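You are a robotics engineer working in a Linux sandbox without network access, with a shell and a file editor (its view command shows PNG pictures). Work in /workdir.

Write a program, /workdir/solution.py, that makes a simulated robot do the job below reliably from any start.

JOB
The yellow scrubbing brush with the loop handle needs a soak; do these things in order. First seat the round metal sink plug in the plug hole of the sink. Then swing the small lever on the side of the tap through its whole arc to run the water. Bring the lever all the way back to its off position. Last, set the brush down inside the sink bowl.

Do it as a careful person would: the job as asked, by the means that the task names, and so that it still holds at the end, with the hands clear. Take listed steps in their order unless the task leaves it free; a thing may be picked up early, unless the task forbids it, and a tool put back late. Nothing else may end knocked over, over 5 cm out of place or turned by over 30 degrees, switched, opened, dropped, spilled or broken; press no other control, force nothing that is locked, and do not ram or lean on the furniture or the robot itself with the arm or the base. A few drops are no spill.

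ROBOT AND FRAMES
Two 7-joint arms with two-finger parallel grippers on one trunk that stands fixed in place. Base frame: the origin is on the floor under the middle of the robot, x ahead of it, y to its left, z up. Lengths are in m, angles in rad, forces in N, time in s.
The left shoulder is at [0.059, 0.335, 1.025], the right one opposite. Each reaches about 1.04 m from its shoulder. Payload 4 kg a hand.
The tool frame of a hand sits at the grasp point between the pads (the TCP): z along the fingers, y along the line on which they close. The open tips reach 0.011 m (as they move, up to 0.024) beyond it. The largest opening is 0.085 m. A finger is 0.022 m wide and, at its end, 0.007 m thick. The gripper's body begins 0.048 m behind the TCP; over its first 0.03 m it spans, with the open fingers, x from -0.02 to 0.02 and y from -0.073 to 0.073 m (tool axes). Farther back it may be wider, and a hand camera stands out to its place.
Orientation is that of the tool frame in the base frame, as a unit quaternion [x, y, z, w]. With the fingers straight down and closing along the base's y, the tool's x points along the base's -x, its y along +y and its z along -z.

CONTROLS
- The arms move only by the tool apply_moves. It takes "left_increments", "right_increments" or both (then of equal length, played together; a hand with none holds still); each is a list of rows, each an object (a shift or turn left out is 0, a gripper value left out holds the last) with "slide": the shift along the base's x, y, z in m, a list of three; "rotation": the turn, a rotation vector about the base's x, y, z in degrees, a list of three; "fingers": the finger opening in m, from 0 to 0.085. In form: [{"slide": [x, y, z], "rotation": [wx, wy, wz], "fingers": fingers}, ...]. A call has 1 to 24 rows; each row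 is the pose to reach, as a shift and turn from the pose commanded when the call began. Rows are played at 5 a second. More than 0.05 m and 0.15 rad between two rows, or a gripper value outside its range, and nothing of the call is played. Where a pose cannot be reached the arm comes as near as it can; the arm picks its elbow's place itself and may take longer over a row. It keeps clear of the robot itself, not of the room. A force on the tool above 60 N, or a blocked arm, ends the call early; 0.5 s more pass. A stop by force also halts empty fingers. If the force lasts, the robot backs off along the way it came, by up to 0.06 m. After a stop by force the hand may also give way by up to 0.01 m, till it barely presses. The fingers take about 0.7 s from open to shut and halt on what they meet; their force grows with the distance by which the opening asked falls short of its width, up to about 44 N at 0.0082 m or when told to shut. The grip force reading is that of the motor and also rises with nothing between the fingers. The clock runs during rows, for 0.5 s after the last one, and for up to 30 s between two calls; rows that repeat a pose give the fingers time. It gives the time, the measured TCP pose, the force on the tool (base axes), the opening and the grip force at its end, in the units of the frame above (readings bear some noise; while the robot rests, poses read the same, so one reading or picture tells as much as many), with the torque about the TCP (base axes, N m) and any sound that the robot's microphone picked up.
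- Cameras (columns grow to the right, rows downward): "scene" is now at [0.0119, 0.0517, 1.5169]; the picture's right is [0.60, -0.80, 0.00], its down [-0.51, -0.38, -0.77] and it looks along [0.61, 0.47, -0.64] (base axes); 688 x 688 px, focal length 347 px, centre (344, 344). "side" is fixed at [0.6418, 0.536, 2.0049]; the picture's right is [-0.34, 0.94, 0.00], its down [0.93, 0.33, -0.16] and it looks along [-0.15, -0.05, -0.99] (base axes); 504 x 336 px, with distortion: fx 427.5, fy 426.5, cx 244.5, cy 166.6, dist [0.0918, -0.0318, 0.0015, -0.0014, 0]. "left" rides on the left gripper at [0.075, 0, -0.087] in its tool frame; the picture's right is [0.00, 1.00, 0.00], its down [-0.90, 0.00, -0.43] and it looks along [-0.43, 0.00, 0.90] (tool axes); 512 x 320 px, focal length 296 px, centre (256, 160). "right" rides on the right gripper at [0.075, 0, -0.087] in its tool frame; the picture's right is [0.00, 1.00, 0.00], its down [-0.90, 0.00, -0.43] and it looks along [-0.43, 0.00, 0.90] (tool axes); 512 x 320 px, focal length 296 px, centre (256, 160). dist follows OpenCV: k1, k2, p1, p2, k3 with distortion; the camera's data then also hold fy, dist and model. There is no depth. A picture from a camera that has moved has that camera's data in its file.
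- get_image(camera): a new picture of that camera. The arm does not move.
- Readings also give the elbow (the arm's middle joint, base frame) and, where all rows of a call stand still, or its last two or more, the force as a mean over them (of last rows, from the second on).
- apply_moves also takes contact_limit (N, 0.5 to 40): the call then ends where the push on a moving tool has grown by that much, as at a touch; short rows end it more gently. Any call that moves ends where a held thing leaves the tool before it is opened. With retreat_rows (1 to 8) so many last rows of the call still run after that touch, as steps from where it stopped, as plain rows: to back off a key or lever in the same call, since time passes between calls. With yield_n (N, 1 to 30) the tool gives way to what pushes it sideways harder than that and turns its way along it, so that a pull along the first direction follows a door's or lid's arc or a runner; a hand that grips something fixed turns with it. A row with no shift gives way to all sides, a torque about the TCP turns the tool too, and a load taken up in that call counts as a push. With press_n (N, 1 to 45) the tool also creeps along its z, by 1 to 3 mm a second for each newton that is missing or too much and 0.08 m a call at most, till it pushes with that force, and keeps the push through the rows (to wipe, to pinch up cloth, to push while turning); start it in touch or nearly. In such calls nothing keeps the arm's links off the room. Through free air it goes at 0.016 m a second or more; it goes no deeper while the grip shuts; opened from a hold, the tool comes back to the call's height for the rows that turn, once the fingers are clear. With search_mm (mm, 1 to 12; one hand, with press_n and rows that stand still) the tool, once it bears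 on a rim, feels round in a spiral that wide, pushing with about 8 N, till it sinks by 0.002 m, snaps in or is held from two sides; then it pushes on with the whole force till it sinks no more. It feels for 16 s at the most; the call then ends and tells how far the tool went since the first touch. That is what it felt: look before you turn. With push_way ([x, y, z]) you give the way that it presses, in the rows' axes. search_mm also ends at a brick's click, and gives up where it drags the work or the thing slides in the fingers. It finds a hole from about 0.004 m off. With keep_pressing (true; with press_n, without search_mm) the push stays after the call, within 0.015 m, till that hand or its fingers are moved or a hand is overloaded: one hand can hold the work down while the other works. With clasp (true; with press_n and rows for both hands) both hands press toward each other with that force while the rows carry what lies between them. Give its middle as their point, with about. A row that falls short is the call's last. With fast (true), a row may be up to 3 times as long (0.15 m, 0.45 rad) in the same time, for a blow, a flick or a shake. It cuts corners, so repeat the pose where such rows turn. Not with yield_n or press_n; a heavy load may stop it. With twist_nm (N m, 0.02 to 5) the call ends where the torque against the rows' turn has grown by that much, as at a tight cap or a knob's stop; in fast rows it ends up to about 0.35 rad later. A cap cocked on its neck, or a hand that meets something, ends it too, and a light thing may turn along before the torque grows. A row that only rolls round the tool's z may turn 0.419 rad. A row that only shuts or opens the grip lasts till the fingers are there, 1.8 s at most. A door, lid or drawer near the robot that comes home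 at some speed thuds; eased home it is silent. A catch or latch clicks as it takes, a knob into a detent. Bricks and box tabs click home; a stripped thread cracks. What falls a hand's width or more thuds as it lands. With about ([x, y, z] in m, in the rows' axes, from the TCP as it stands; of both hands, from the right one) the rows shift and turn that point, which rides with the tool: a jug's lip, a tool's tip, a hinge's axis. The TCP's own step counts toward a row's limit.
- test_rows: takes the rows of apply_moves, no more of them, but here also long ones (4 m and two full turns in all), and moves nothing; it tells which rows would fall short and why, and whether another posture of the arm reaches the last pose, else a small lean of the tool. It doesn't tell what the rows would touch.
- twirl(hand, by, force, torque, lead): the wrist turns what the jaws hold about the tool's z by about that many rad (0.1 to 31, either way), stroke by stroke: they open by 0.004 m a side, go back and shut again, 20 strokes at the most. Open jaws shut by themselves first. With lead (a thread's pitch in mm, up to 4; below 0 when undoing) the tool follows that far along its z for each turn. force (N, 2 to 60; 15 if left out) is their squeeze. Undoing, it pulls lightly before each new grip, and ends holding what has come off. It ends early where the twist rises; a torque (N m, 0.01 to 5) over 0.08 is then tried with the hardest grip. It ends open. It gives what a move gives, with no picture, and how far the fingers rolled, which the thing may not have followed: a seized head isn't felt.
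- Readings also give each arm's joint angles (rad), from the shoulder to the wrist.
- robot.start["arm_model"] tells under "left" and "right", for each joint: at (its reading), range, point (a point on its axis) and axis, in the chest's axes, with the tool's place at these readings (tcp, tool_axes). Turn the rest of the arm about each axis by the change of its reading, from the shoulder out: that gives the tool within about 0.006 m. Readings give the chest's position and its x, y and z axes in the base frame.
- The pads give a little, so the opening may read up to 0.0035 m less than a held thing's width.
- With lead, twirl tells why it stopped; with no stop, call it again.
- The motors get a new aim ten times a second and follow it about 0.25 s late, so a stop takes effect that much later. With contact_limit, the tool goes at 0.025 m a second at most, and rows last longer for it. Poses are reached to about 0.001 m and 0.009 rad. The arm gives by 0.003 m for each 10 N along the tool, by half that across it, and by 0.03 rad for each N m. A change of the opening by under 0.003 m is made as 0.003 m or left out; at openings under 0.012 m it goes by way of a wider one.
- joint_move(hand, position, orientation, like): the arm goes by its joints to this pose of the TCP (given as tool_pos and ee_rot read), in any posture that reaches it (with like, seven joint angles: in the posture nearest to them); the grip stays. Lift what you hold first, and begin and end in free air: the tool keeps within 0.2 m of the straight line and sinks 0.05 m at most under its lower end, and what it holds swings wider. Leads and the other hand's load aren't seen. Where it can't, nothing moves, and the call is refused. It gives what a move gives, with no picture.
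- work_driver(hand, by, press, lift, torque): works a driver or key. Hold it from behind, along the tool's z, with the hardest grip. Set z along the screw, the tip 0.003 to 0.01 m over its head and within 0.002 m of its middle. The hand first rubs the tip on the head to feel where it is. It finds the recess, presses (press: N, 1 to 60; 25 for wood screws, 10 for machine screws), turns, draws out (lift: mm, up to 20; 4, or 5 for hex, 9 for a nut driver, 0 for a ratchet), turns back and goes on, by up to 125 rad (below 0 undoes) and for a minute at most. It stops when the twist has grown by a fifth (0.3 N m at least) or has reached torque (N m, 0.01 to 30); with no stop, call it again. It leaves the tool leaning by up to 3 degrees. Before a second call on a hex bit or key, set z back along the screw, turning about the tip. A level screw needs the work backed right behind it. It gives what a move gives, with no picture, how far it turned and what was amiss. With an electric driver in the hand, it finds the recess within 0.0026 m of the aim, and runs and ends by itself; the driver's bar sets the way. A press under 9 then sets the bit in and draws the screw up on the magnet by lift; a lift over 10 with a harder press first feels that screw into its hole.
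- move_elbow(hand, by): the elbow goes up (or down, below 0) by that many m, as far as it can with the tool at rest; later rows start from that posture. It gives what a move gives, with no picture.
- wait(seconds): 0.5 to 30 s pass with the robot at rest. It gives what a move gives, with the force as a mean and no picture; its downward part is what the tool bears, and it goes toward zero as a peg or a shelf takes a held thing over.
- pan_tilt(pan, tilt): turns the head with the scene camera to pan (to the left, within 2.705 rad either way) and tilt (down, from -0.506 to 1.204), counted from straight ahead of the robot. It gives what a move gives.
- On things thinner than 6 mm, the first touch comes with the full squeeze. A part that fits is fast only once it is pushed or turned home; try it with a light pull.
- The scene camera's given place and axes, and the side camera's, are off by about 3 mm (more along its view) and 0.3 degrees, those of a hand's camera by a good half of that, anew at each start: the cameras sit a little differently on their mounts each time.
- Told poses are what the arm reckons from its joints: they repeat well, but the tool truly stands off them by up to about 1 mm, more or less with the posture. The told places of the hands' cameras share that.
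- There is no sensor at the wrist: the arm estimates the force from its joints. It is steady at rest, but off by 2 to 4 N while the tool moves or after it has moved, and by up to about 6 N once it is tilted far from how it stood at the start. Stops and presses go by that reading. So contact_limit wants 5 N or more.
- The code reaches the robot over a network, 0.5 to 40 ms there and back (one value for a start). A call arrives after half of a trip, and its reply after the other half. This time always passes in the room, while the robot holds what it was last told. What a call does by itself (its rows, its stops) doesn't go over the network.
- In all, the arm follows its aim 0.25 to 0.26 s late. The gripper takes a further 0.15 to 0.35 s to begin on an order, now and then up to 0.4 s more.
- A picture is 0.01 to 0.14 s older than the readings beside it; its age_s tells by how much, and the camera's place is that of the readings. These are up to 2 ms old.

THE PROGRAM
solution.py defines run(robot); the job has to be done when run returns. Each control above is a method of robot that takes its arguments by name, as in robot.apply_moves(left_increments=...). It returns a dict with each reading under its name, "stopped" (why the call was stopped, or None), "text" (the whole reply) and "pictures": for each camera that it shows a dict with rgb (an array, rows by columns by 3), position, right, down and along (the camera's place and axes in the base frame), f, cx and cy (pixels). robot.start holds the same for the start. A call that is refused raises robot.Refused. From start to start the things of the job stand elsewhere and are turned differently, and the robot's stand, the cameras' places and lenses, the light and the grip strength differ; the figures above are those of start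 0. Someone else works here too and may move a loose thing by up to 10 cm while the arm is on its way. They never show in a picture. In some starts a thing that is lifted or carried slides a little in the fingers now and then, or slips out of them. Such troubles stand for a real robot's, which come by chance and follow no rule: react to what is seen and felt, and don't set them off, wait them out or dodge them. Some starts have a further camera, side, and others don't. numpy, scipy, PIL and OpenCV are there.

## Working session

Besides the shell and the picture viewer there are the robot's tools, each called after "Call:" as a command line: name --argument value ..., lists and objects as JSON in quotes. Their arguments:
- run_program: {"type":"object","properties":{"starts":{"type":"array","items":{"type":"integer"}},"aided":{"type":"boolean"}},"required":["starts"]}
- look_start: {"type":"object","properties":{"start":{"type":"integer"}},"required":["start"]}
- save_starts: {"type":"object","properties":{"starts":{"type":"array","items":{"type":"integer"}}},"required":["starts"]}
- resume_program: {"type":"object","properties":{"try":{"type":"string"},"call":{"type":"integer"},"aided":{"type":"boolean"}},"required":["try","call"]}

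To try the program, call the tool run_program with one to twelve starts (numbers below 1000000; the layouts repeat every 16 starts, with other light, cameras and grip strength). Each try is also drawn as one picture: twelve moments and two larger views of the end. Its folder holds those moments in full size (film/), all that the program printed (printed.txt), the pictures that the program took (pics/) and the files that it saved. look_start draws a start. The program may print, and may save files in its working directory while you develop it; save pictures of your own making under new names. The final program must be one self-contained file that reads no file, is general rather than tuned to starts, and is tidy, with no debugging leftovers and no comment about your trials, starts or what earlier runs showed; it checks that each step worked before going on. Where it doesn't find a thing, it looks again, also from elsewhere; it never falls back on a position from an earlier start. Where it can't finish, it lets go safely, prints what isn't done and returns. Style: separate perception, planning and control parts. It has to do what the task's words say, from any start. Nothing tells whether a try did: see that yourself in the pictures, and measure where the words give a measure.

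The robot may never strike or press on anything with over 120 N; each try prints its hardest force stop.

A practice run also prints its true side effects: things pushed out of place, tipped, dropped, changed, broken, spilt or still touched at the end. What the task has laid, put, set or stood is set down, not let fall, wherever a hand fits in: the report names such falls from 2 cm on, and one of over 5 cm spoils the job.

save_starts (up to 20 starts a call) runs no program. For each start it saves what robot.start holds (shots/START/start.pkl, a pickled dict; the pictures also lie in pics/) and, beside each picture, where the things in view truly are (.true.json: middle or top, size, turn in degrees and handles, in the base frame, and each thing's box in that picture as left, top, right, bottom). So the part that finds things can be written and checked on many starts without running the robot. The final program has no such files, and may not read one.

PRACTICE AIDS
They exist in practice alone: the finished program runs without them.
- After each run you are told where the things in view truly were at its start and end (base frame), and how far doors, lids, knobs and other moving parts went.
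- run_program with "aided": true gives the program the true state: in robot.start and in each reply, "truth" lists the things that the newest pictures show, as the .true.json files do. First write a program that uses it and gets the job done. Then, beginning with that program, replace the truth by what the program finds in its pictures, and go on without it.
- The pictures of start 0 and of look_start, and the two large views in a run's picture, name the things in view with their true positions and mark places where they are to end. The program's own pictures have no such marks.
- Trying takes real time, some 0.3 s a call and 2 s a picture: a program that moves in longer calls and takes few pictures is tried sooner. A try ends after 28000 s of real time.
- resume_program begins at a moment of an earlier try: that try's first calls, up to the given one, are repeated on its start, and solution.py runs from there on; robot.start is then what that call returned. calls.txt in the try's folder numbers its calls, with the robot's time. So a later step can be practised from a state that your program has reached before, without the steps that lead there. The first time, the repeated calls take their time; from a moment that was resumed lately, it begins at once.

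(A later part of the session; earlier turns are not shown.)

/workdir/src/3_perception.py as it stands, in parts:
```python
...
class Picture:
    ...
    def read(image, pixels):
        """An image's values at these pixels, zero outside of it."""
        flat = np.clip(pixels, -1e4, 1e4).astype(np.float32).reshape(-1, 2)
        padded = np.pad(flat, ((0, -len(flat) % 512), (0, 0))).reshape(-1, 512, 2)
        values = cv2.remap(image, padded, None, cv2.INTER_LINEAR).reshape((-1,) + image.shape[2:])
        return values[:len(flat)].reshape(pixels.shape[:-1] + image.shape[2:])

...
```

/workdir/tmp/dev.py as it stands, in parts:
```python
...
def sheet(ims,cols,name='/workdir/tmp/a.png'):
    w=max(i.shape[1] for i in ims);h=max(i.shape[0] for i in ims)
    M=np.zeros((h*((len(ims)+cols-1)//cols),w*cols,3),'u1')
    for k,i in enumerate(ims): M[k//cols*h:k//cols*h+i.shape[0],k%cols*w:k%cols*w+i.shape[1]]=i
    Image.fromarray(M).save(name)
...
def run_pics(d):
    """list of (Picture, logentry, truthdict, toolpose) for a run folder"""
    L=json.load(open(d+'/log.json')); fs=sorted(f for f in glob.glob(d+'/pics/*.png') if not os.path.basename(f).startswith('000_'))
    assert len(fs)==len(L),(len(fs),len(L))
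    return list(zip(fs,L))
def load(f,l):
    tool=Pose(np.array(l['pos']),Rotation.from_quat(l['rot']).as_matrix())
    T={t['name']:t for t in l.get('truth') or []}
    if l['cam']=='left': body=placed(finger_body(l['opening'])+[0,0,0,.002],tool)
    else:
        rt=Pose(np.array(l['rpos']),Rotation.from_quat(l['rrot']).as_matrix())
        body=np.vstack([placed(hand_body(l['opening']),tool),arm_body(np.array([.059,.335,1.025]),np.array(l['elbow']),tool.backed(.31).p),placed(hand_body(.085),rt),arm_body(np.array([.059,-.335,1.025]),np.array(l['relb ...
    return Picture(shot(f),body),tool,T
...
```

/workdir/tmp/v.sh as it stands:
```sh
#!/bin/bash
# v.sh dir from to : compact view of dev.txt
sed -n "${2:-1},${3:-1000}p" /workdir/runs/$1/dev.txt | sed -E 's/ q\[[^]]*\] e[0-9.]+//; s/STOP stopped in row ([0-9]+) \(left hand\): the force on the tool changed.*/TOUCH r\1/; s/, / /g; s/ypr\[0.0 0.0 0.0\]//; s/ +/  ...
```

Call:
run_program --starts '[7,8,9,10,11,12]' --aided true

```text
start 7: the program ran to its end; ended at 141 s after 88 calls; force stops 0; side effects: none; picture: runs/009_start7/film.png
truly, at the start (base frame, m): plug middle [0.515, 0.375, 0.923], turned 21.0 degrees; kitchen sink plug hole top [0.398, 0.766, 0.74], turned -45.0 degrees; tap lever middle [0.585, 0.869, 0.982], turned to -0.0 degrees (shut 0.0, open 40.0); scrubbing brush middle [0.618, 0.161, 0.952], turned 139.0 degrees; sink bowl inside top [0.377, 0.745, 0.74], turned -45.0 degrees; sponge middle [0.63, 0.315, 0.926]
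truly, at the end (base frame, m): plug middle [0.398, 0.767, 0.753], turned 47.0 degrees; kitchen sink plug hole top [0.398, 0.766, 0.74], turned -45.0 degrees; tap lever middle [0.585, 0.869, 0.982], turned to -0.0 degrees (shut 0.0, open 40.0); scrubbing brush middle [0.277, 0.753, 0.782], turned -60.0 degrees; sink bowl inside top [0.377, 0.745, 0.74], turned -45.0 degrees; pump valve middle [0.364, -0.673, 0.99], turned to -0.0 degrees (shut 0.0, open 90.0); tap spout middle [0.51, 0.84, 1.182], turned to 20.0 degrees (shut 0.0, open 60.0)
truly, parts that move: tap lever turns from 0 (shut) to 40 (open) degrees: -0 at the start, -0 to -0 on the way, -0 at the end; tap spout turns from 0 (shut) to 60 (open) degrees: 20 at the start, 20 to 20 on the way, 20 at the end; top drawer slides from 0 (shut) to 475 (open) mm: 0 at the start, 0 to 0 on the way, 0 at the end; second drawer slides from 0 (shut) to 475 (open) mm: 0 at the start, 0 to 0 on the way, 0 at the end; left sink cupboard door turns from 0 (shut) to 94 (open) degrees: 0 at the start, 0 to 0 on the way, 0 at the end; pump valve turns from 0 (shut) to 90 (open) degrees: -0 at the start, -0 to -0 on the way, -0 at the end
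DROP plug -0.005 ([0.26, -0.153, 0.186], 29.0, 0, [0.913, 0.94], [0.068, 0.068, 0.027])
The plug slipped out of the fingers; looking for it.
Plug pressed in 1.7 mm off centre; it holds under a light pull.
DROP brush 0.011 ([0.264, -0.189, 0.215], -125.0, 0, [0.913, 0.997], [0.163, 0.063, 0.084])
The brush slipped out of the fingers; looking for it.
The job is done.

start 8: the program ran to its end; ended at 175 s after 114 calls; force stops 0; side effects: brush was dropped, not set down; scrubbing brush was let fall 6 cm into its place; picture: runs/009_start8/film.png
truly, at the start (base frame, m): plug middle [0.699, 0.457, 0.923], turned 80.0 degrees; kitchen sink plug hole top [0.398, 0.766, 0.74], turned -45.0 degrees; tap lever middle [0.585, 0.869, 0.982], turned to -0.0 degrees (shut 0.0, open 40.0); scrubbing brush middle [0.698, 0.123, 0.952], turned 95.0 degrees; sink bowl inside top [0.377, 0.745, 0.74], turned -45.0 degrees; sponge middle [0.684, 0.313, 0.926]
truly, at the end (base frame, m): plug middle [0.398, 0.766, 0.755], turned 125.0 degrees; kitchen sink plug hole top [0.398, 0.766, 0.74], turned -45.0 degrees; tap lever middle [0.585, 0.869, 0.982], turned to -0.0 degrees (shut 0.0, open 40.0); scrubbing brush middle [0.377, 0.392, 0.938], turned 68.0 degrees; sink bowl inside top [0.377, 0.745, 0.74], turned -45.0 degrees; pump valve middle [0.364, -0.673, 0.99], turned to -0.0 degrees (shut 0.0, open 90.0); tap spout middle [0.51, 0.84, 1.182], turned to 20.0 degrees (shut 0.0, open 60.0)
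truly, parts that move: tap lever turns from 0 (shut) to 40 (open) degrees: -0 at the start, -0 to -0 on the way, -0 at the end; tap spout turns from 0 (shut) to 60 (open) degrees: 20 at the start, 20 to 20 on the way, 20 at the end; top drawer slides from 0 (shut) to 475 (open) mm: 0 at the start, 0 to 0 on the way, 0 at the end; second drawer slides from 0 (shut) to 475 (open) mm: 0 at the start, 0 to 0 on the way, 0 at the end; pump valve turns from 0 (shut) to 90 (open) degrees: -0 at the start, -0 to -0 on the way, -0 at the end
DROP plug -0.039 ([0.316, -0.049, 0.184], 99.0, 0, [0.91, 0.937], [0.068, 0.068, 0.027])
The plug slipped out of the fingers; looking for it.
Plug pressed in 3.5 mm off centre; it holds under a light pull.
DROP brush -0.036 ([0.247, -0.277, 0.199], 68.0, 107, [0.888, 0.988], [0.163, 0.063, 0.084])
The brush slipped out of the fingers; looking for it.
Not done: set the brush in the bowl (the brush could not be picked up).

start 9: the program ran to its end; ended at 158 s after 91 calls; force stops 0; side effects: scrubbing brush was let fall 4 cm into its place; picture: runs/009_start9/film.png
truly, at the start (base frame, m): plug middle [0.55, 0.379, 0.923], turned -8.0 degrees; kitchen sink plug hole top [0.398, 0.766, 0.74], turned -45.0 degrees; tap lever middle [0.585, 0.869, 0.982], turned to -0.0 degrees (shut 0.0, open 40.0); scrubbing brush middle [0.562, 0.189, 0.952], turned 135.0 degrees; sink bowl inside top [0.377, 0.745, 0.74], turned -45.0 degrees; sponge middle [0.637, 0.267, 0.926]
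truly, at the end (base frame, m): plug middle [0.398, 0.766, 0.754], turned 40.0 degrees; kitchen sink plug hole top [0.398, 0.766, 0.74], turned -45.0 degrees; tap lever middle [0.585, 0.869, 0.982], turned to -0.0 degrees (shut 0.0, open 40.0); scrubbing brush middle [0.598, 0.268, 0.948], turned 133.0 degrees; sink bowl inside top [0.377, 0.745, 0.74], turned -45.0 degrees; pump valve middle [0.364, -0.673, 0.99], turned to -0.0 degrees (shut 0.0, open 90.0); tap spout middle [0.51, 0.84, 1.182], turned to 20.0 degrees (shut 0.0, open 60.0)
truly, parts that move: tap lever turns from 0 (shut) to 40 (open) degrees: -0 at the start, -0 to -0 on the way, -0 at the end; tap spout turns from 0 (shut) to 60 (open) degrees: 20 at the start, 20 to 20 on the way, 20 at the end; top drawer slides from 0 (shut) to 475 (open) mm: 0 at the start, 0 to 0 on the way, 0 at the end; second drawer slides from 0 (shut) to 475 (open) mm: 0 at the start, 0 to 0 on the way, 0 at the end; pump valve turns from 0 (shut) to 90 (open) degrees: -0 at the start, -0 to -0 on the way, -0 at the end
DROP plug -0.024 ([0.309, -0.138, 0.183], 3.0, 0, [0.91, 0.937], [0.068, 0.068, 0.027])
The plug slipped out of the fingers; looking for it.
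Plug pressed in 2.0 mm off centre; it holds under a light pull.
The brush slipped out of the fingers; looking for it.
Not done: set the brush in the bowl (no clear route).

start 10: the program ran to its end; ended at 65 s after 48 calls; force stops 0; side effects: none; picture: runs/009_start10/film.png
truly, at the start (base frame, m): plug middle [0.56, 0.406, 0.923], turned -111.0 degrees; kitchen sink plug hole top [0.398, 0.766, 0.74], turned -45.0 degrees; tap lever middle [0.585, 0.869, 0.982], turned to -0.0 degrees (shut 0.0, open 40.0); scrubbing brush middle [0.694, 0.102, 0.952], turned -147.0 degrees; sink bowl inside top [0.377, 0.745, 0.74], turned -45.0 degrees; sponge middle [0.632, 0.313, 0.926]; tap spout middle [0.51, 0.84, 1.182], turned to 20.0 degrees (shut 0.0, open 60.0)
truly, at the end (base frame, m): plug middle [0.398, 0.766, 0.754], turned -66.0 degrees; kitchen sink plug hole top [0.398, 0.766, 0.74], turned -45.0 degrees; tap lever middle [0.585, 0.869, 0.982], turned to -0.0 degrees (shut 0.0, open 40.0); scrubbing brush middle [0.694, 0.102, 0.952], turned -147.0 degrees; sink bowl inside top [0.377, 0.745, 0.74], turned -45.0 degrees; pump valve middle [0.364, -0.673, 0.99], turned to -0.0 degrees (shut 0.0, open 90.0); tap spout middle [0.51, 0.84, 1.182], turned to 20.0 degrees (shut 0.0, open 60.0)
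truly, parts that move: tap lever turns from 0 (shut) to 40 (open) degrees: -0 at the start, -0 to -0 on the way, -0 at the end; tap spout turns from 0 (shut) to 60 (open) degrees: 20 at the start, 20 to 20 on the way, 20 at the end; top drawer slides from 0 (shut) to 475 (open) mm: 0 at the start, 0 to 0 on the way, 0 at the end; pump valve turns from 0 (shut) to 90 (open) degrees: -0 at the start, -0 to -0 on the way, -0 at the end
DROP plug -0.015 ([0.27, -0.115, 0.185], -93.0, 5, [0.909, 0.944], [0.068, 0.068, 0.027])
The plug slipped out of the fingers; looking for it.
Plug pressed in 0.5 mm off centre; it holds under a light pull.
Not done: set the brush in the bowl (no clear route).

start 11: the program ran to its end; ended at 143 s after 95 calls; force stops 0; side effects: none; picture: runs/009_start11/film.png
truly, at the start (base frame, m): plug middle [0.518, 0.305, 0.923], turned -11.0 degrees; kitchen sink plug hole top [0.398, 0.766, 0.74], turned -45.0 degrees; tap lever middle [0.585, 0.869, 0.982], turned to -0.0 degrees (shut 0.0, open 40.0); scrubbing brush middle [0.774, 0.144, 0.952], turned 23.0 degrees; sink bowl inside top [0.377, 0.745, 0.74], turned -45.0 degrees; tap spout middle [0.51, 0.84, 1.182], turned to 20.0 degrees (shut 0.0, open 60.0); sponge middle [0.684, 0.313, 0.926]
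truly, at the end (base frame, m): plug middle [0.398, 0.766, 0.754], turned 42.0 degrees; kitchen sink plug hole top [0.398, 0.766, 0.74], turned -45.0 degrees; tap lever middle [0.585, 0.869, 0.982], turned to -0.0 degrees (shut 0.0, open 40.0); scrubbing brush middle [0.276, 0.752, 0.782], turned -59.0 degrees; sink bowl inside top [0.377, 0.745, 0.74], turned -45.0 degrees; pump valve middle [0.364, -0.673, 0.99], turned to -0.0 degrees (shut 0.0, open 90.0); tap spout middle [0.51, 0.84, 1.182], turned to 20.0 degrees (shut 0.0, open 60.0)
truly, parts that move: tap lever turns from 0 (shut) to 40 (open) degrees: -0 at the start, -0 to -0 on the way, -0 at the end; tap spout turns from 0 (shut) to 60 (open) degrees: 20 at the start, 20 to 20 on the way, 20 at the end; top drawer slides from 0 (shut) to 475 (open) mm: 0 at the start, 0 to 0 on the way, 0 at the end; second drawer slides from 0 (shut) to 475 (open) mm: 0 at the start, 0 to 0 on the way, 0 at the end; left sink cupboard door turns from 0 (shut) to 94 (open) degrees: 0 at the start, 0 to 0 on the way, 0 at the end; pump valve turns from 0 (shut) to 90 (open) degrees: -0 at the start, -0 to -0 on the way, -0 at the end
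DROP plug -0.038 ([0.284, -0.175, 0.186], 10.0, 4, [0.909, 0.942], [0.068, 0.068, 0.027])
The plug slipped out of the fingers; looking for it.
Plug pressed in 0.4 mm off centre; it holds under a light pull.
DROP brush -0.049 ([0.326, -0.137, 0.212], 34.0, 0, [0.91, 0.994], [0.163, 0.063, 0.084])
The brush slipped out of the fingers; looking for it.
The job is done.

start 12: the program ran to its end; ended at 182 s after 111 calls; force stops 0; side effects: none; picture: runs/009_start12/film.png
truly, at the start (base frame, m): plug middle [0.433, 0.332, 0.923], turned -117.0 degrees; kitchen sink plug hole top [0.398, 0.766, 0.74], turned -45.0 degrees; tap lever middle [0.585, 0.869, 0.982], turned to -0.0 degrees (shut 0.0, open 40.0); scrubbing brush middle [0.557, 0.16, 0.952], turned -42.0 degrees; sink bowl inside top [0.377, 0.745, 0.74], turned -45.0 degrees; tap spout middle [0.51, 0.84, 1.182], turned to 20.0 degrees (shut 0.0, open 60.0); sponge middle [0.685, 0.26, 0.926]
truly, at the end (base frame, m): plug middle [0.396, 0.766, 0.753], turned -62.0 degrees; kitchen sink plug hole top [0.398, 0.766, 0.74], turned -45.0 degrees; tap lever middle [0.585, 0.869, 0.982], turned to -0.0 degrees (shut 0.0, open 40.0); scrubbing brush middle [0.294, 0.82, 0.766], turned 73.0 degrees; sink bowl inside top [0.377, 0.745, 0.74], turned -45.0 degrees; pump valve middle [0.364, -0.673, 0.99], turned to -0.0 degrees (shut 0.0, open 90.0); tap spout middle [0.51, 0.84, 1.182], turned to 20.0 degrees (shut 0.0, open 60.0)
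truly, parts that move: tap lever turns from 0 (shut) to 40 (open) degrees: -0 at the start, -0 to -0 on the way, -0 at the end; tap spout turns from 0 (shut) to 60 (open) degrees: 20 at the start, 20 to 20 on the way, 20 at the end; top drawer slides from 0 (shut) to 475 (open) mm: 0 at the start, 0 to 0 on the way, 0 at the end; left sink cupboard door turns from 0 (shut) to 94 (open) degrees: 0 at the start, 0 to 0 on the way, 0 at the end; pump valve turns from 0 (shut) to 90 (open) degrees: -0 at the start, -0 to -0 on the way, -0 at the end
DROP plug -0.007 ([0.258, -0.227, 0.186], -94.0, 0, [0.913, 0.94], [0.068, 0.068, 0.027])
The plug slipped out of the fingers; looking for it.
Plug pressed in 0.6 mm off centre; it holds under a light pull.
DROP brush 0.015 ([-0.015, 0.002, 0.033], 97.0, 107, [0.725, 0.82], [0.163, 0.063, 0.084])
The brush slipped out of the fingers; looking for it.
The job is done.
```

```bash
cd /workdir; n=$(grep -n "DROP brush" runs/009_start8/dev.txt | cut -d: -f1); tmp/v.sh 009_start8 $n 400 200 | grep -v " pic " | head -40; echo; tmp/v.sh 009_start9 1 400 220 | tail -n +68 | grep -v " pic "; echo; tmp/v.sh 009_start10 | tail -5
```

```text
>>> DROP brush -0.036 ([0.247 -0.277 0.199] 68.0 107 [0.888 0.988] [0.163 0.063 0.084])
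>>> The brush slipped out of the fingers; looking for it.
 [61] t84.6 place_brush [0.4029 0.526 1.0769] F[-0.3 -0.6 -1.8] op0.0605 
 [62] t86.2 go<try_view<search [0.3988 0.5761 0.9511] F[1.0 -0.7 0.1] op0.0853 
 find_brushes others [0.42 0.42 0.42 0.4] = find_brushes [0.3796 0.4526 0.9087] ypr[-92.5 0.0 0.0] m=0.42 ERR [2.6 60.6 12.7] yaw 68.0 tilt 107 (0.5s)
 [64] t91.0 go<step_aside<search [0.1063 0.6617 1.2253] F[1.4 -0.2 -2.8] op0.0853 
 find_brushes others [0.32 0.32 0.32 0.31] = find_brushes [0.3629 0.3891 0.9087] ypr[67.5 0.0 0.0] m=0.49 ERR [-14.1 -2.9 12.7] yaw 68.0 tilt 107 (0.3s)
 [66] t95.8 go<try_view<search [0.1806 0.5551 1.1892] F[1.2 0.9 0.2] op0.0853 
 [67] t100.0 go<try_view<search [0.2502 0.4525 1.1547] F[1.8 1.1 -2.3] op0.0853 
 [68] t104.1 go<try_view<search [0.3202 0.3513 1.1216] F[-0.8 0.1 0.0] op0.0853 
 find_brushes others [0.43 0.43 0.43 0.35] = find_brushes [0.4305 0.499 0.7387] ypr[56.3 0.0 0.0] m=0.43 ERR [53.5 107.0 -157.3] yaw 68.0 tilt 107 (0.4s)
 [70] t105.6 go<try_view<search [0.2809 0.3955 1.1482] F[1.1 -1.6 -1.0] op0.0853 
 find_brushes others [0.47 0.43 0.43 0.42] = find_brushes [0.4115 0.3749 0.9487] ypr[65.2 0.0 -108.0] m=0.71 ERR [-1.8 -0.3 -2.3] yaw 68.0 tilt 107 (0.3s)
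 [72] t110.1 go<approach<pick_up [0.3153 0.4002 1.1273] F[1.0 -2.7 -1.6] op0.0853 
 [73] t114.0 go<approach<pick_up [0.3473 0.4055 1.107] F[-0.8 -1.1 0.6] op0.0853 
 find_brushes others [0.36 0.35 0.32 0.3] = find_brushes [0.3327 0.4156 0.9487] ypr[65.2 0.0 108.0] m=0.41 ERR [-8.0 6.8 -2.3] yaw 68.0 tilt 107 (0.4s)
 [75] t115.7 go<try_view<search [0.3955 0.3405 1.1657] F[-0.3 0.1 -0.4] op0.0853 
 find_brushes others [0.58 0.55 0.47 0.39] = find_brushes [0.3663 0.3882 0.9087] ypr[66.2 0.0 0.0] m=0.60 ERR [-10.7 -3.8 12.7] yaw 68.0 tilt 107 (0.4s)
 [77] t117.1 go<approach<pick_up [0.3582 0.3701 1.1272] F[-0.5 -0.6 -0.4] op0.0853 
 find_brushes others [0.52 0.51 0.49 0.37] = find_brushes [0.3655 0.3883 0.9087] ypr[67.5 0.0 0.0] m=0.55 ERR [-11.5 -3.7 12.7] yaw 68.0 tilt 107 (0.4s)
 [79] t118.5 approach<pick_up [0.3616 0.3808 1.0421] F[1.4 -0.9 0.6] op0.0605 
 find_brushes others [0.53 0.48 0.39 0.35] = find_brushes [0.4097 0.3686 0.9487] ypr[-114.8 0.0 108.0] m=0.65 ERR [-3.5 -6.6 -2.3] yaw 68.0 tilt 107 (0.4s)
 [81] t120.3 go<approach<pick_up [0.3456 0.3989 1.1068] F[0.4 0.1 -1.3] op0.0853 
 find_brushes others [0.38 0.38 0.33 0.33] = find_brushes [0.3254 0.4006 0.9487] ypr[-111.2 0.0 -108.0] m=0.45 ERR [-14.4 -5.8 -2.3] yaw 68.0 tilt 107 (0.4s)
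 [83] t122.0 go<try_view<search [0.3934 0.334 1.1661] F[0.9 0.9 -2.7] op0.0853 
 find_brushes others [0.55 0.48 0.4 0.4] = find_brushes [0.4136 0.3796 0.9487] ypr[69.7 0.0 -108.0] m=0.57 ERR [-0.9 1.4 -2.3] yaw 68.0 tilt 107 (0.3s)
 [85] t123.8 go<approach<pick_up [0.3471 0.4051 1.1065] F[1.8 -0.1 -1.0] op0.0853 
 find_brushes others [0.34 0.31 0.31 0.3] = find_brushes [0.4027 0.444 0.9087] ypr[-141.5 0.0 0.0] m=0.34 ERR [25.7 52.0 12.7] yaw 68.0 tilt 107 (0.3s)
 [87] t127.7 go<try_view<search [0.3668 0.4129 1.161] F[1.2 0.8 -1.6] op0.0853 
 find_brushes others [0.42 0.38 0.38 0.28] = find_brushes [0.3396 0.4309 0.9087] ypr[178.3 0.0 0.0] m=0.42 ERR [-37.4 38.9 12.7] yaw 68.0 tilt 107 (0.3s)
 [89] t131.5 go<step_aside<search [0.1063 0.6621 1.2253] F[1.6 0.0 0.1] op0.0853 
 find_brushes others [0.32 0.32 0.32 0.31] = find_brushes [0.3501 0.4539 0.9487] ypr[58.3 0.0 108.0] m=0.32 ERR [7.1 40.9 -2.3] yaw 68.0 tilt 107 (0.3s)
 [91] t137.1 go<try_view<search [0.1564 0.5531 1.2251] F[0.8 0.8 -0.4] op0.0853 
 [92] t141.6 go<try_view<search [0.2053 0.4438 1.2245] F[0.3 0.4 -2.1] op0.0853 
 [93] t145.9 go<try_view<search [0.2802 0.3924 1.1478] F[0.2 -1.0 -1.5] op0.0853 
 find_brushes others [0.71 0.47 0.33 0.33] = find_brushes [0.4114 0.3744 0.9487] ypr[65.2 0.0 -108.0] m=0.71 ERR [-1.8 -0.9 -2.3] yaw 68.0 tilt 107 (0.5s)
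 [95] t150.8 go<approach<pick_up [0.3151 0.3988 1.1273] F[0.4 0.2 -0.4] op0.0853 
 [96] t154.8 go<approach<pick_up [0.3469 0.4046 1.1069] F[-0.1 -1.0 -0.5] op0.0853 
 find_brushes others [0.36 0.36 0.31 0.31] = find_brushes [0.3269 0.4039 0.9487] ypr[-112.0 0.0 -108.0] m=0.44 ERR [-13.0 -3.1 -2.3] yaw 68.0 tilt 107 (0.4s)
 [98] t156.6 go<try_view<search [0.3954 0.3393 1.1657] F[0.4 0.9 -2.2] op0.0853 

 [43] t61.7 nudge<resists_pull<press_plug_home<put_plug [0.3941 0.7655 0.7739] F[3.2 3.4 -4.9] op0.0204 
 [44] t62.6 nudge<resists_pull<press_plug_home<put_plug [0.3941 0.7655 0.7739] F[2.4 2.2 1.5] op0.0204 
 [45] t63.7 release<put_plug<seat_plug [0.3933 0.7649 0.774] F[1.0 1.1 0.8] op0.0449 
 [46] t64.8 put_plug [0.3779 0.7621 0.8312] F[0.3 -0.9 -0.7] op0.0449 
>>> Plug pressed in 2.0 mm off centre; it holds under a light pull.
 [48] t68.4 go<approach<pick_up [0.5427 0.2555 1.0914] F[2.1 -0.9 2.0] op0.0848 
 find_brushes others [0.65 0.65 0.64 0.58] = find_brushes [0.5605 0.1899 0.9101] ypr[135.7 0.0 0.0] m=0.77 ERR [-1.5 0.9 0.1] yaw 135.0 tilt 0 (0.4s)
 [50] t73.1 go<approach<pick_up [0.4668 0.1507 1.1287] F[0.0 -1.0 0.3] op0.0848 
 [51] t77.1 go<approach<pick_up [0.5458 0.2048 1.1278] F[0.3 -1.4 0.9] op0.0848 
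 find_brushes others [0.95 0.77 0.77 0.53] = find_brushes [0.563 0.1863 0.9101] ypr[134.8 0.0 0.0] m=0.95 ERR [1.0 -2.7 0.1] yaw 135.0 tilt 0 (0.3s)
 [53] t78.8 approach<pick_up [0.5568 0.1921 1.0438] F[1.7 0.4 0.8] op0.0597 
 find_brushes others [0.93 0.71 0.71 0.67] = find_brushes [0.6372 0.143 0.9101] ypr[134.0 0.0 0.0] m=0.93 ERR [-1.8 -1.0 0.1] yaw 135.0 tilt 0 (0.4s)
 [55] t80.4 go<approach<pick_up [0.6093 0.1717 1.1236] F[2.2 -0.2 0.3] op0.0852 
 find_brushes others [0.95 0.77 0.77 0.52] = find_brushes [0.6397 0.1421 0.9101] ypr[134.8 0.0 0.0] m=0.95 ERR [0.7 -1.9 0.1] yaw 135.0 tilt 0 (0.4s)
 [57] t82.2 approach<pick_up [0.6279 0.1536 1.0423] F[0.7 0.3 -0.6] op0.0604 
 find_brushes others [0.95 0.94 0.78 0.52] = find_brushes [0.6396 0.1415 0.9101] ypr[134.8 0.0 0.0] m=0.95 ERR [0.6 -2.5 0.1] yaw 135.0 tilt 0 (0.4s)
 [59] t83.3 approach<pick_up [0.6279 0.1537 1.0425] F[0.7 0.4 -0.6] op0.0604 
 [60] t86.0 feel<approach<pick_up [0.6386 0.1423 0.9893] F[0.5 0.5 1.0] op0.0604 
 [62] t87.3 grip<pick_up<place_brush [0.6385 0.1424 0.9893] F[0.3 1.6 -0.1] op0.0257 
 [63] t88.8 pick_up [0.6384 0.1429 1.0398] F[0.7 0.9 -0.4] op0.0257 
 [64] t90.8 go<_dcarry<put_brush [0.5161 0.2954 1.0394] F[1.6 -0.8 1.5] op0.0 STOP stopped in row 7 (left hand): the held thing left the tool; the commanded pose is now the measured one 
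>>> The brush slipped out of the fingers; looking for it.
 [65] t91.5 place_brush [0.5078 0.3035 1.0788] F[1.9 0.3 0.4] op0.0 
 [66] t93.0 go<try_view<search [0.4888 0.3223 1.1266] F[0.7 0.9 1.6] op0.0852 
 find_brushes others [0.63 0.63 0.47 0.37] = find_brushes [0.5727 0.2469 0.95] ypr[134.2 0.0 108.0] m=0.65 ERR [3.3 6.8 -10.9] yaw 133.0 tilt 78 (0.4s)
 [68] t98.0 go<approach<pick_up [0.4481 0.2576 1.1276] F[0.6 0.6 1.2] op0.0852 
 [69] t102.5 go<approach<pick_up [0.5627 0.3495 1.0861] F[1.4 -1.3 2.0] op0.0852 
 find_brushes others [0.57 0.52 0.5 0.5] = find_brushes [0.5993 0.2682 0.9101] ypr[147.7 0.0 0.0] m=0.59 ERR [1.3 0.2 4.1] yaw 133.0 tilt 78 (0.3s)
 [71] t107.5 go<approach<pick_up [0.4866 0.2401 1.1235] F[0.5 -0.8 1.1] op0.0852 
 [72] t111.8 go<approach<pick_up [0.5654 0.2902 1.1243] F[1.5 -1.1 0.9] op0.0852 
 find_brushes others [0.42 0.41 0.41 0.28] = find_brushes [0.59 0.2544 0.9101] ypr[135.7 0.0 0.0] m=0.42 ERR [-8.0 -13.6 4.1] yaw 133.0 tilt 78 (0.4s)
 [74] t112.9 go<try_view<search [0.5664 0.2888 1.1274] F[0.8 -0.2 0.6] op0.0852 
 find_brushes others [0.48 0.48 0.38 0.38] = find_brushes [0.5684 0.2381 0.95] ypr[133.1 -0.0 108.0] m=0.50 ERR [-0.4 -2.6 -10.9] yaw 133.0 tilt 78 (0.4s)
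 [76] t118.2 go<approach<pick_up [0.4365 0.1886 1.1272] F[2.5 -0.4 0.6] op0.0852 
 [77] t122.7 go<approach<pick_up [0.5596 0.3405 1.0859] F[2.1 -2.0 3.3] op0.0852 
 find_brushes others [0.51 0.48 0.48 0.34] = find_brushes [0.5869 0.255 0.9101] ypr[130.3 0.0 0.0] m=0.51 ERR [-11.1 -13.0 4.1] yaw 133.0 tilt 78 (0.3s)
 [79] t124.5 go<approach<pick_up [0.5609 0.2855 1.1246] F[0.3 -0.1 -1.2] op0.0852 
 find_brushes others [0.36 0.35 0.35 0.34] = find_brushes [0.5572 0.3212 0.9101] ypr[112.3 0.0 0.0] m=0.39 ERR [-40.8 53.2 4.1] yaw 133.0 tilt 78 (0.3s)
 [81] t125.6 go<try_view<search [0.5498 0.2984 1.1227] F[2.2 0.7 1.5] op0.0852 
 find_brushes others [0.43 0.41 0.41 0.36] = find_brushes [0.587 0.2593 0.9101] ypr[131.4 0.0 0.0] m=0.43 ERR [-11.0 -8.7 4.1] yaw 133.0 tilt 78 (0.3s)
 [83] t129.7 go<step_aside<search [0.1047 0.6628 1.2252] F[1.5 0.7 0.5] op0.0852 
 find_brushes others [0.68 0.67 0.64 0.64] = find_brushes [0.6026 0.2528 0.95] ypr[137.2 0.0 108.0] m=0.68 ERR [31.7 14.1 -10.9] yaw 133.0 tilt 78 (0.3s)
 [85] t134.9 go<try_view<search [0.2508 0.502 1.1994] F[1.3 0.7 2.2] op0.0852 
 [86] t139.2 go<try_view<search [0.3964 0.3418 1.1739] F[0.3 -1.0 0.1] op0.0852 
 [87] t143.3 go<try_view<search [0.5334 0.1905 1.1491] F[0.2 0.9 1.6] op0.0852 
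 find_brushes others [0.62 0.62 0.62 0.57] = find_brushes [0.5983 0.2688 0.9101] ypr[138.0 0.0 0.0] m=0.63 ERR [0.3 0.8 4.1] yaw 133.0 tilt 78 (0.6s)
>>> Not done: set the brush in the bowl (no clear route).
 [89] t150.0 go<step_aside<let_go [0.3881 0.3505 1.1752] F[1.6 -0.2 1.1] op0.0852 
 [90] t154.3 go<step_aside<let_go [0.2434 0.5104 1.2006] F[0.6 -0.3 0.9] op0.0852 
 [91] t158.4 go<step_aside<let_go [0.1052 0.662 1.2255] F[0.1 -0.3 1.0] op0.0852 

 [46] t61.9 put_plug [0.3786 0.7609 0.8304] F[0.4 0.7 -1.1] op0.0455 
 [47] pic 14 left put_plug<seat_plug
>>> Plug pressed in 0.5 mm off centre; it holds under a light pull.
>>> Not done: set the brush in the bowl (no clear route).
 [48] t65.4 go<step_aside<let_go [0.1055 0.6614 1.2243] F[1.1 1.2 -0.4] op0.0851 
```

```bash
cd /workdir && cat > tmp/t3.py <<'E'
exec(open('/workdir/tmp/dev.py').read())
ims=[]
for d,idx in (('009_start8',(17,19,20,21,22,23)),('009_start9',(20,21,22)),('009_start12',(-6,-5,-4,-3,-2,-1))):
  R=run_pics('/workdir/runs/'+d)
  for i in idx:
    pic,tool,T=load(*R[i]); a=pic.rgb
    if a.shape[0]>400: a=cv2.resize(a[240:400,230:486],None,fx=2,fy=2)
    ims+=[a]
sheet(ims,3)
E
python3 tmp/t3.py
```

```text
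(no output)
```

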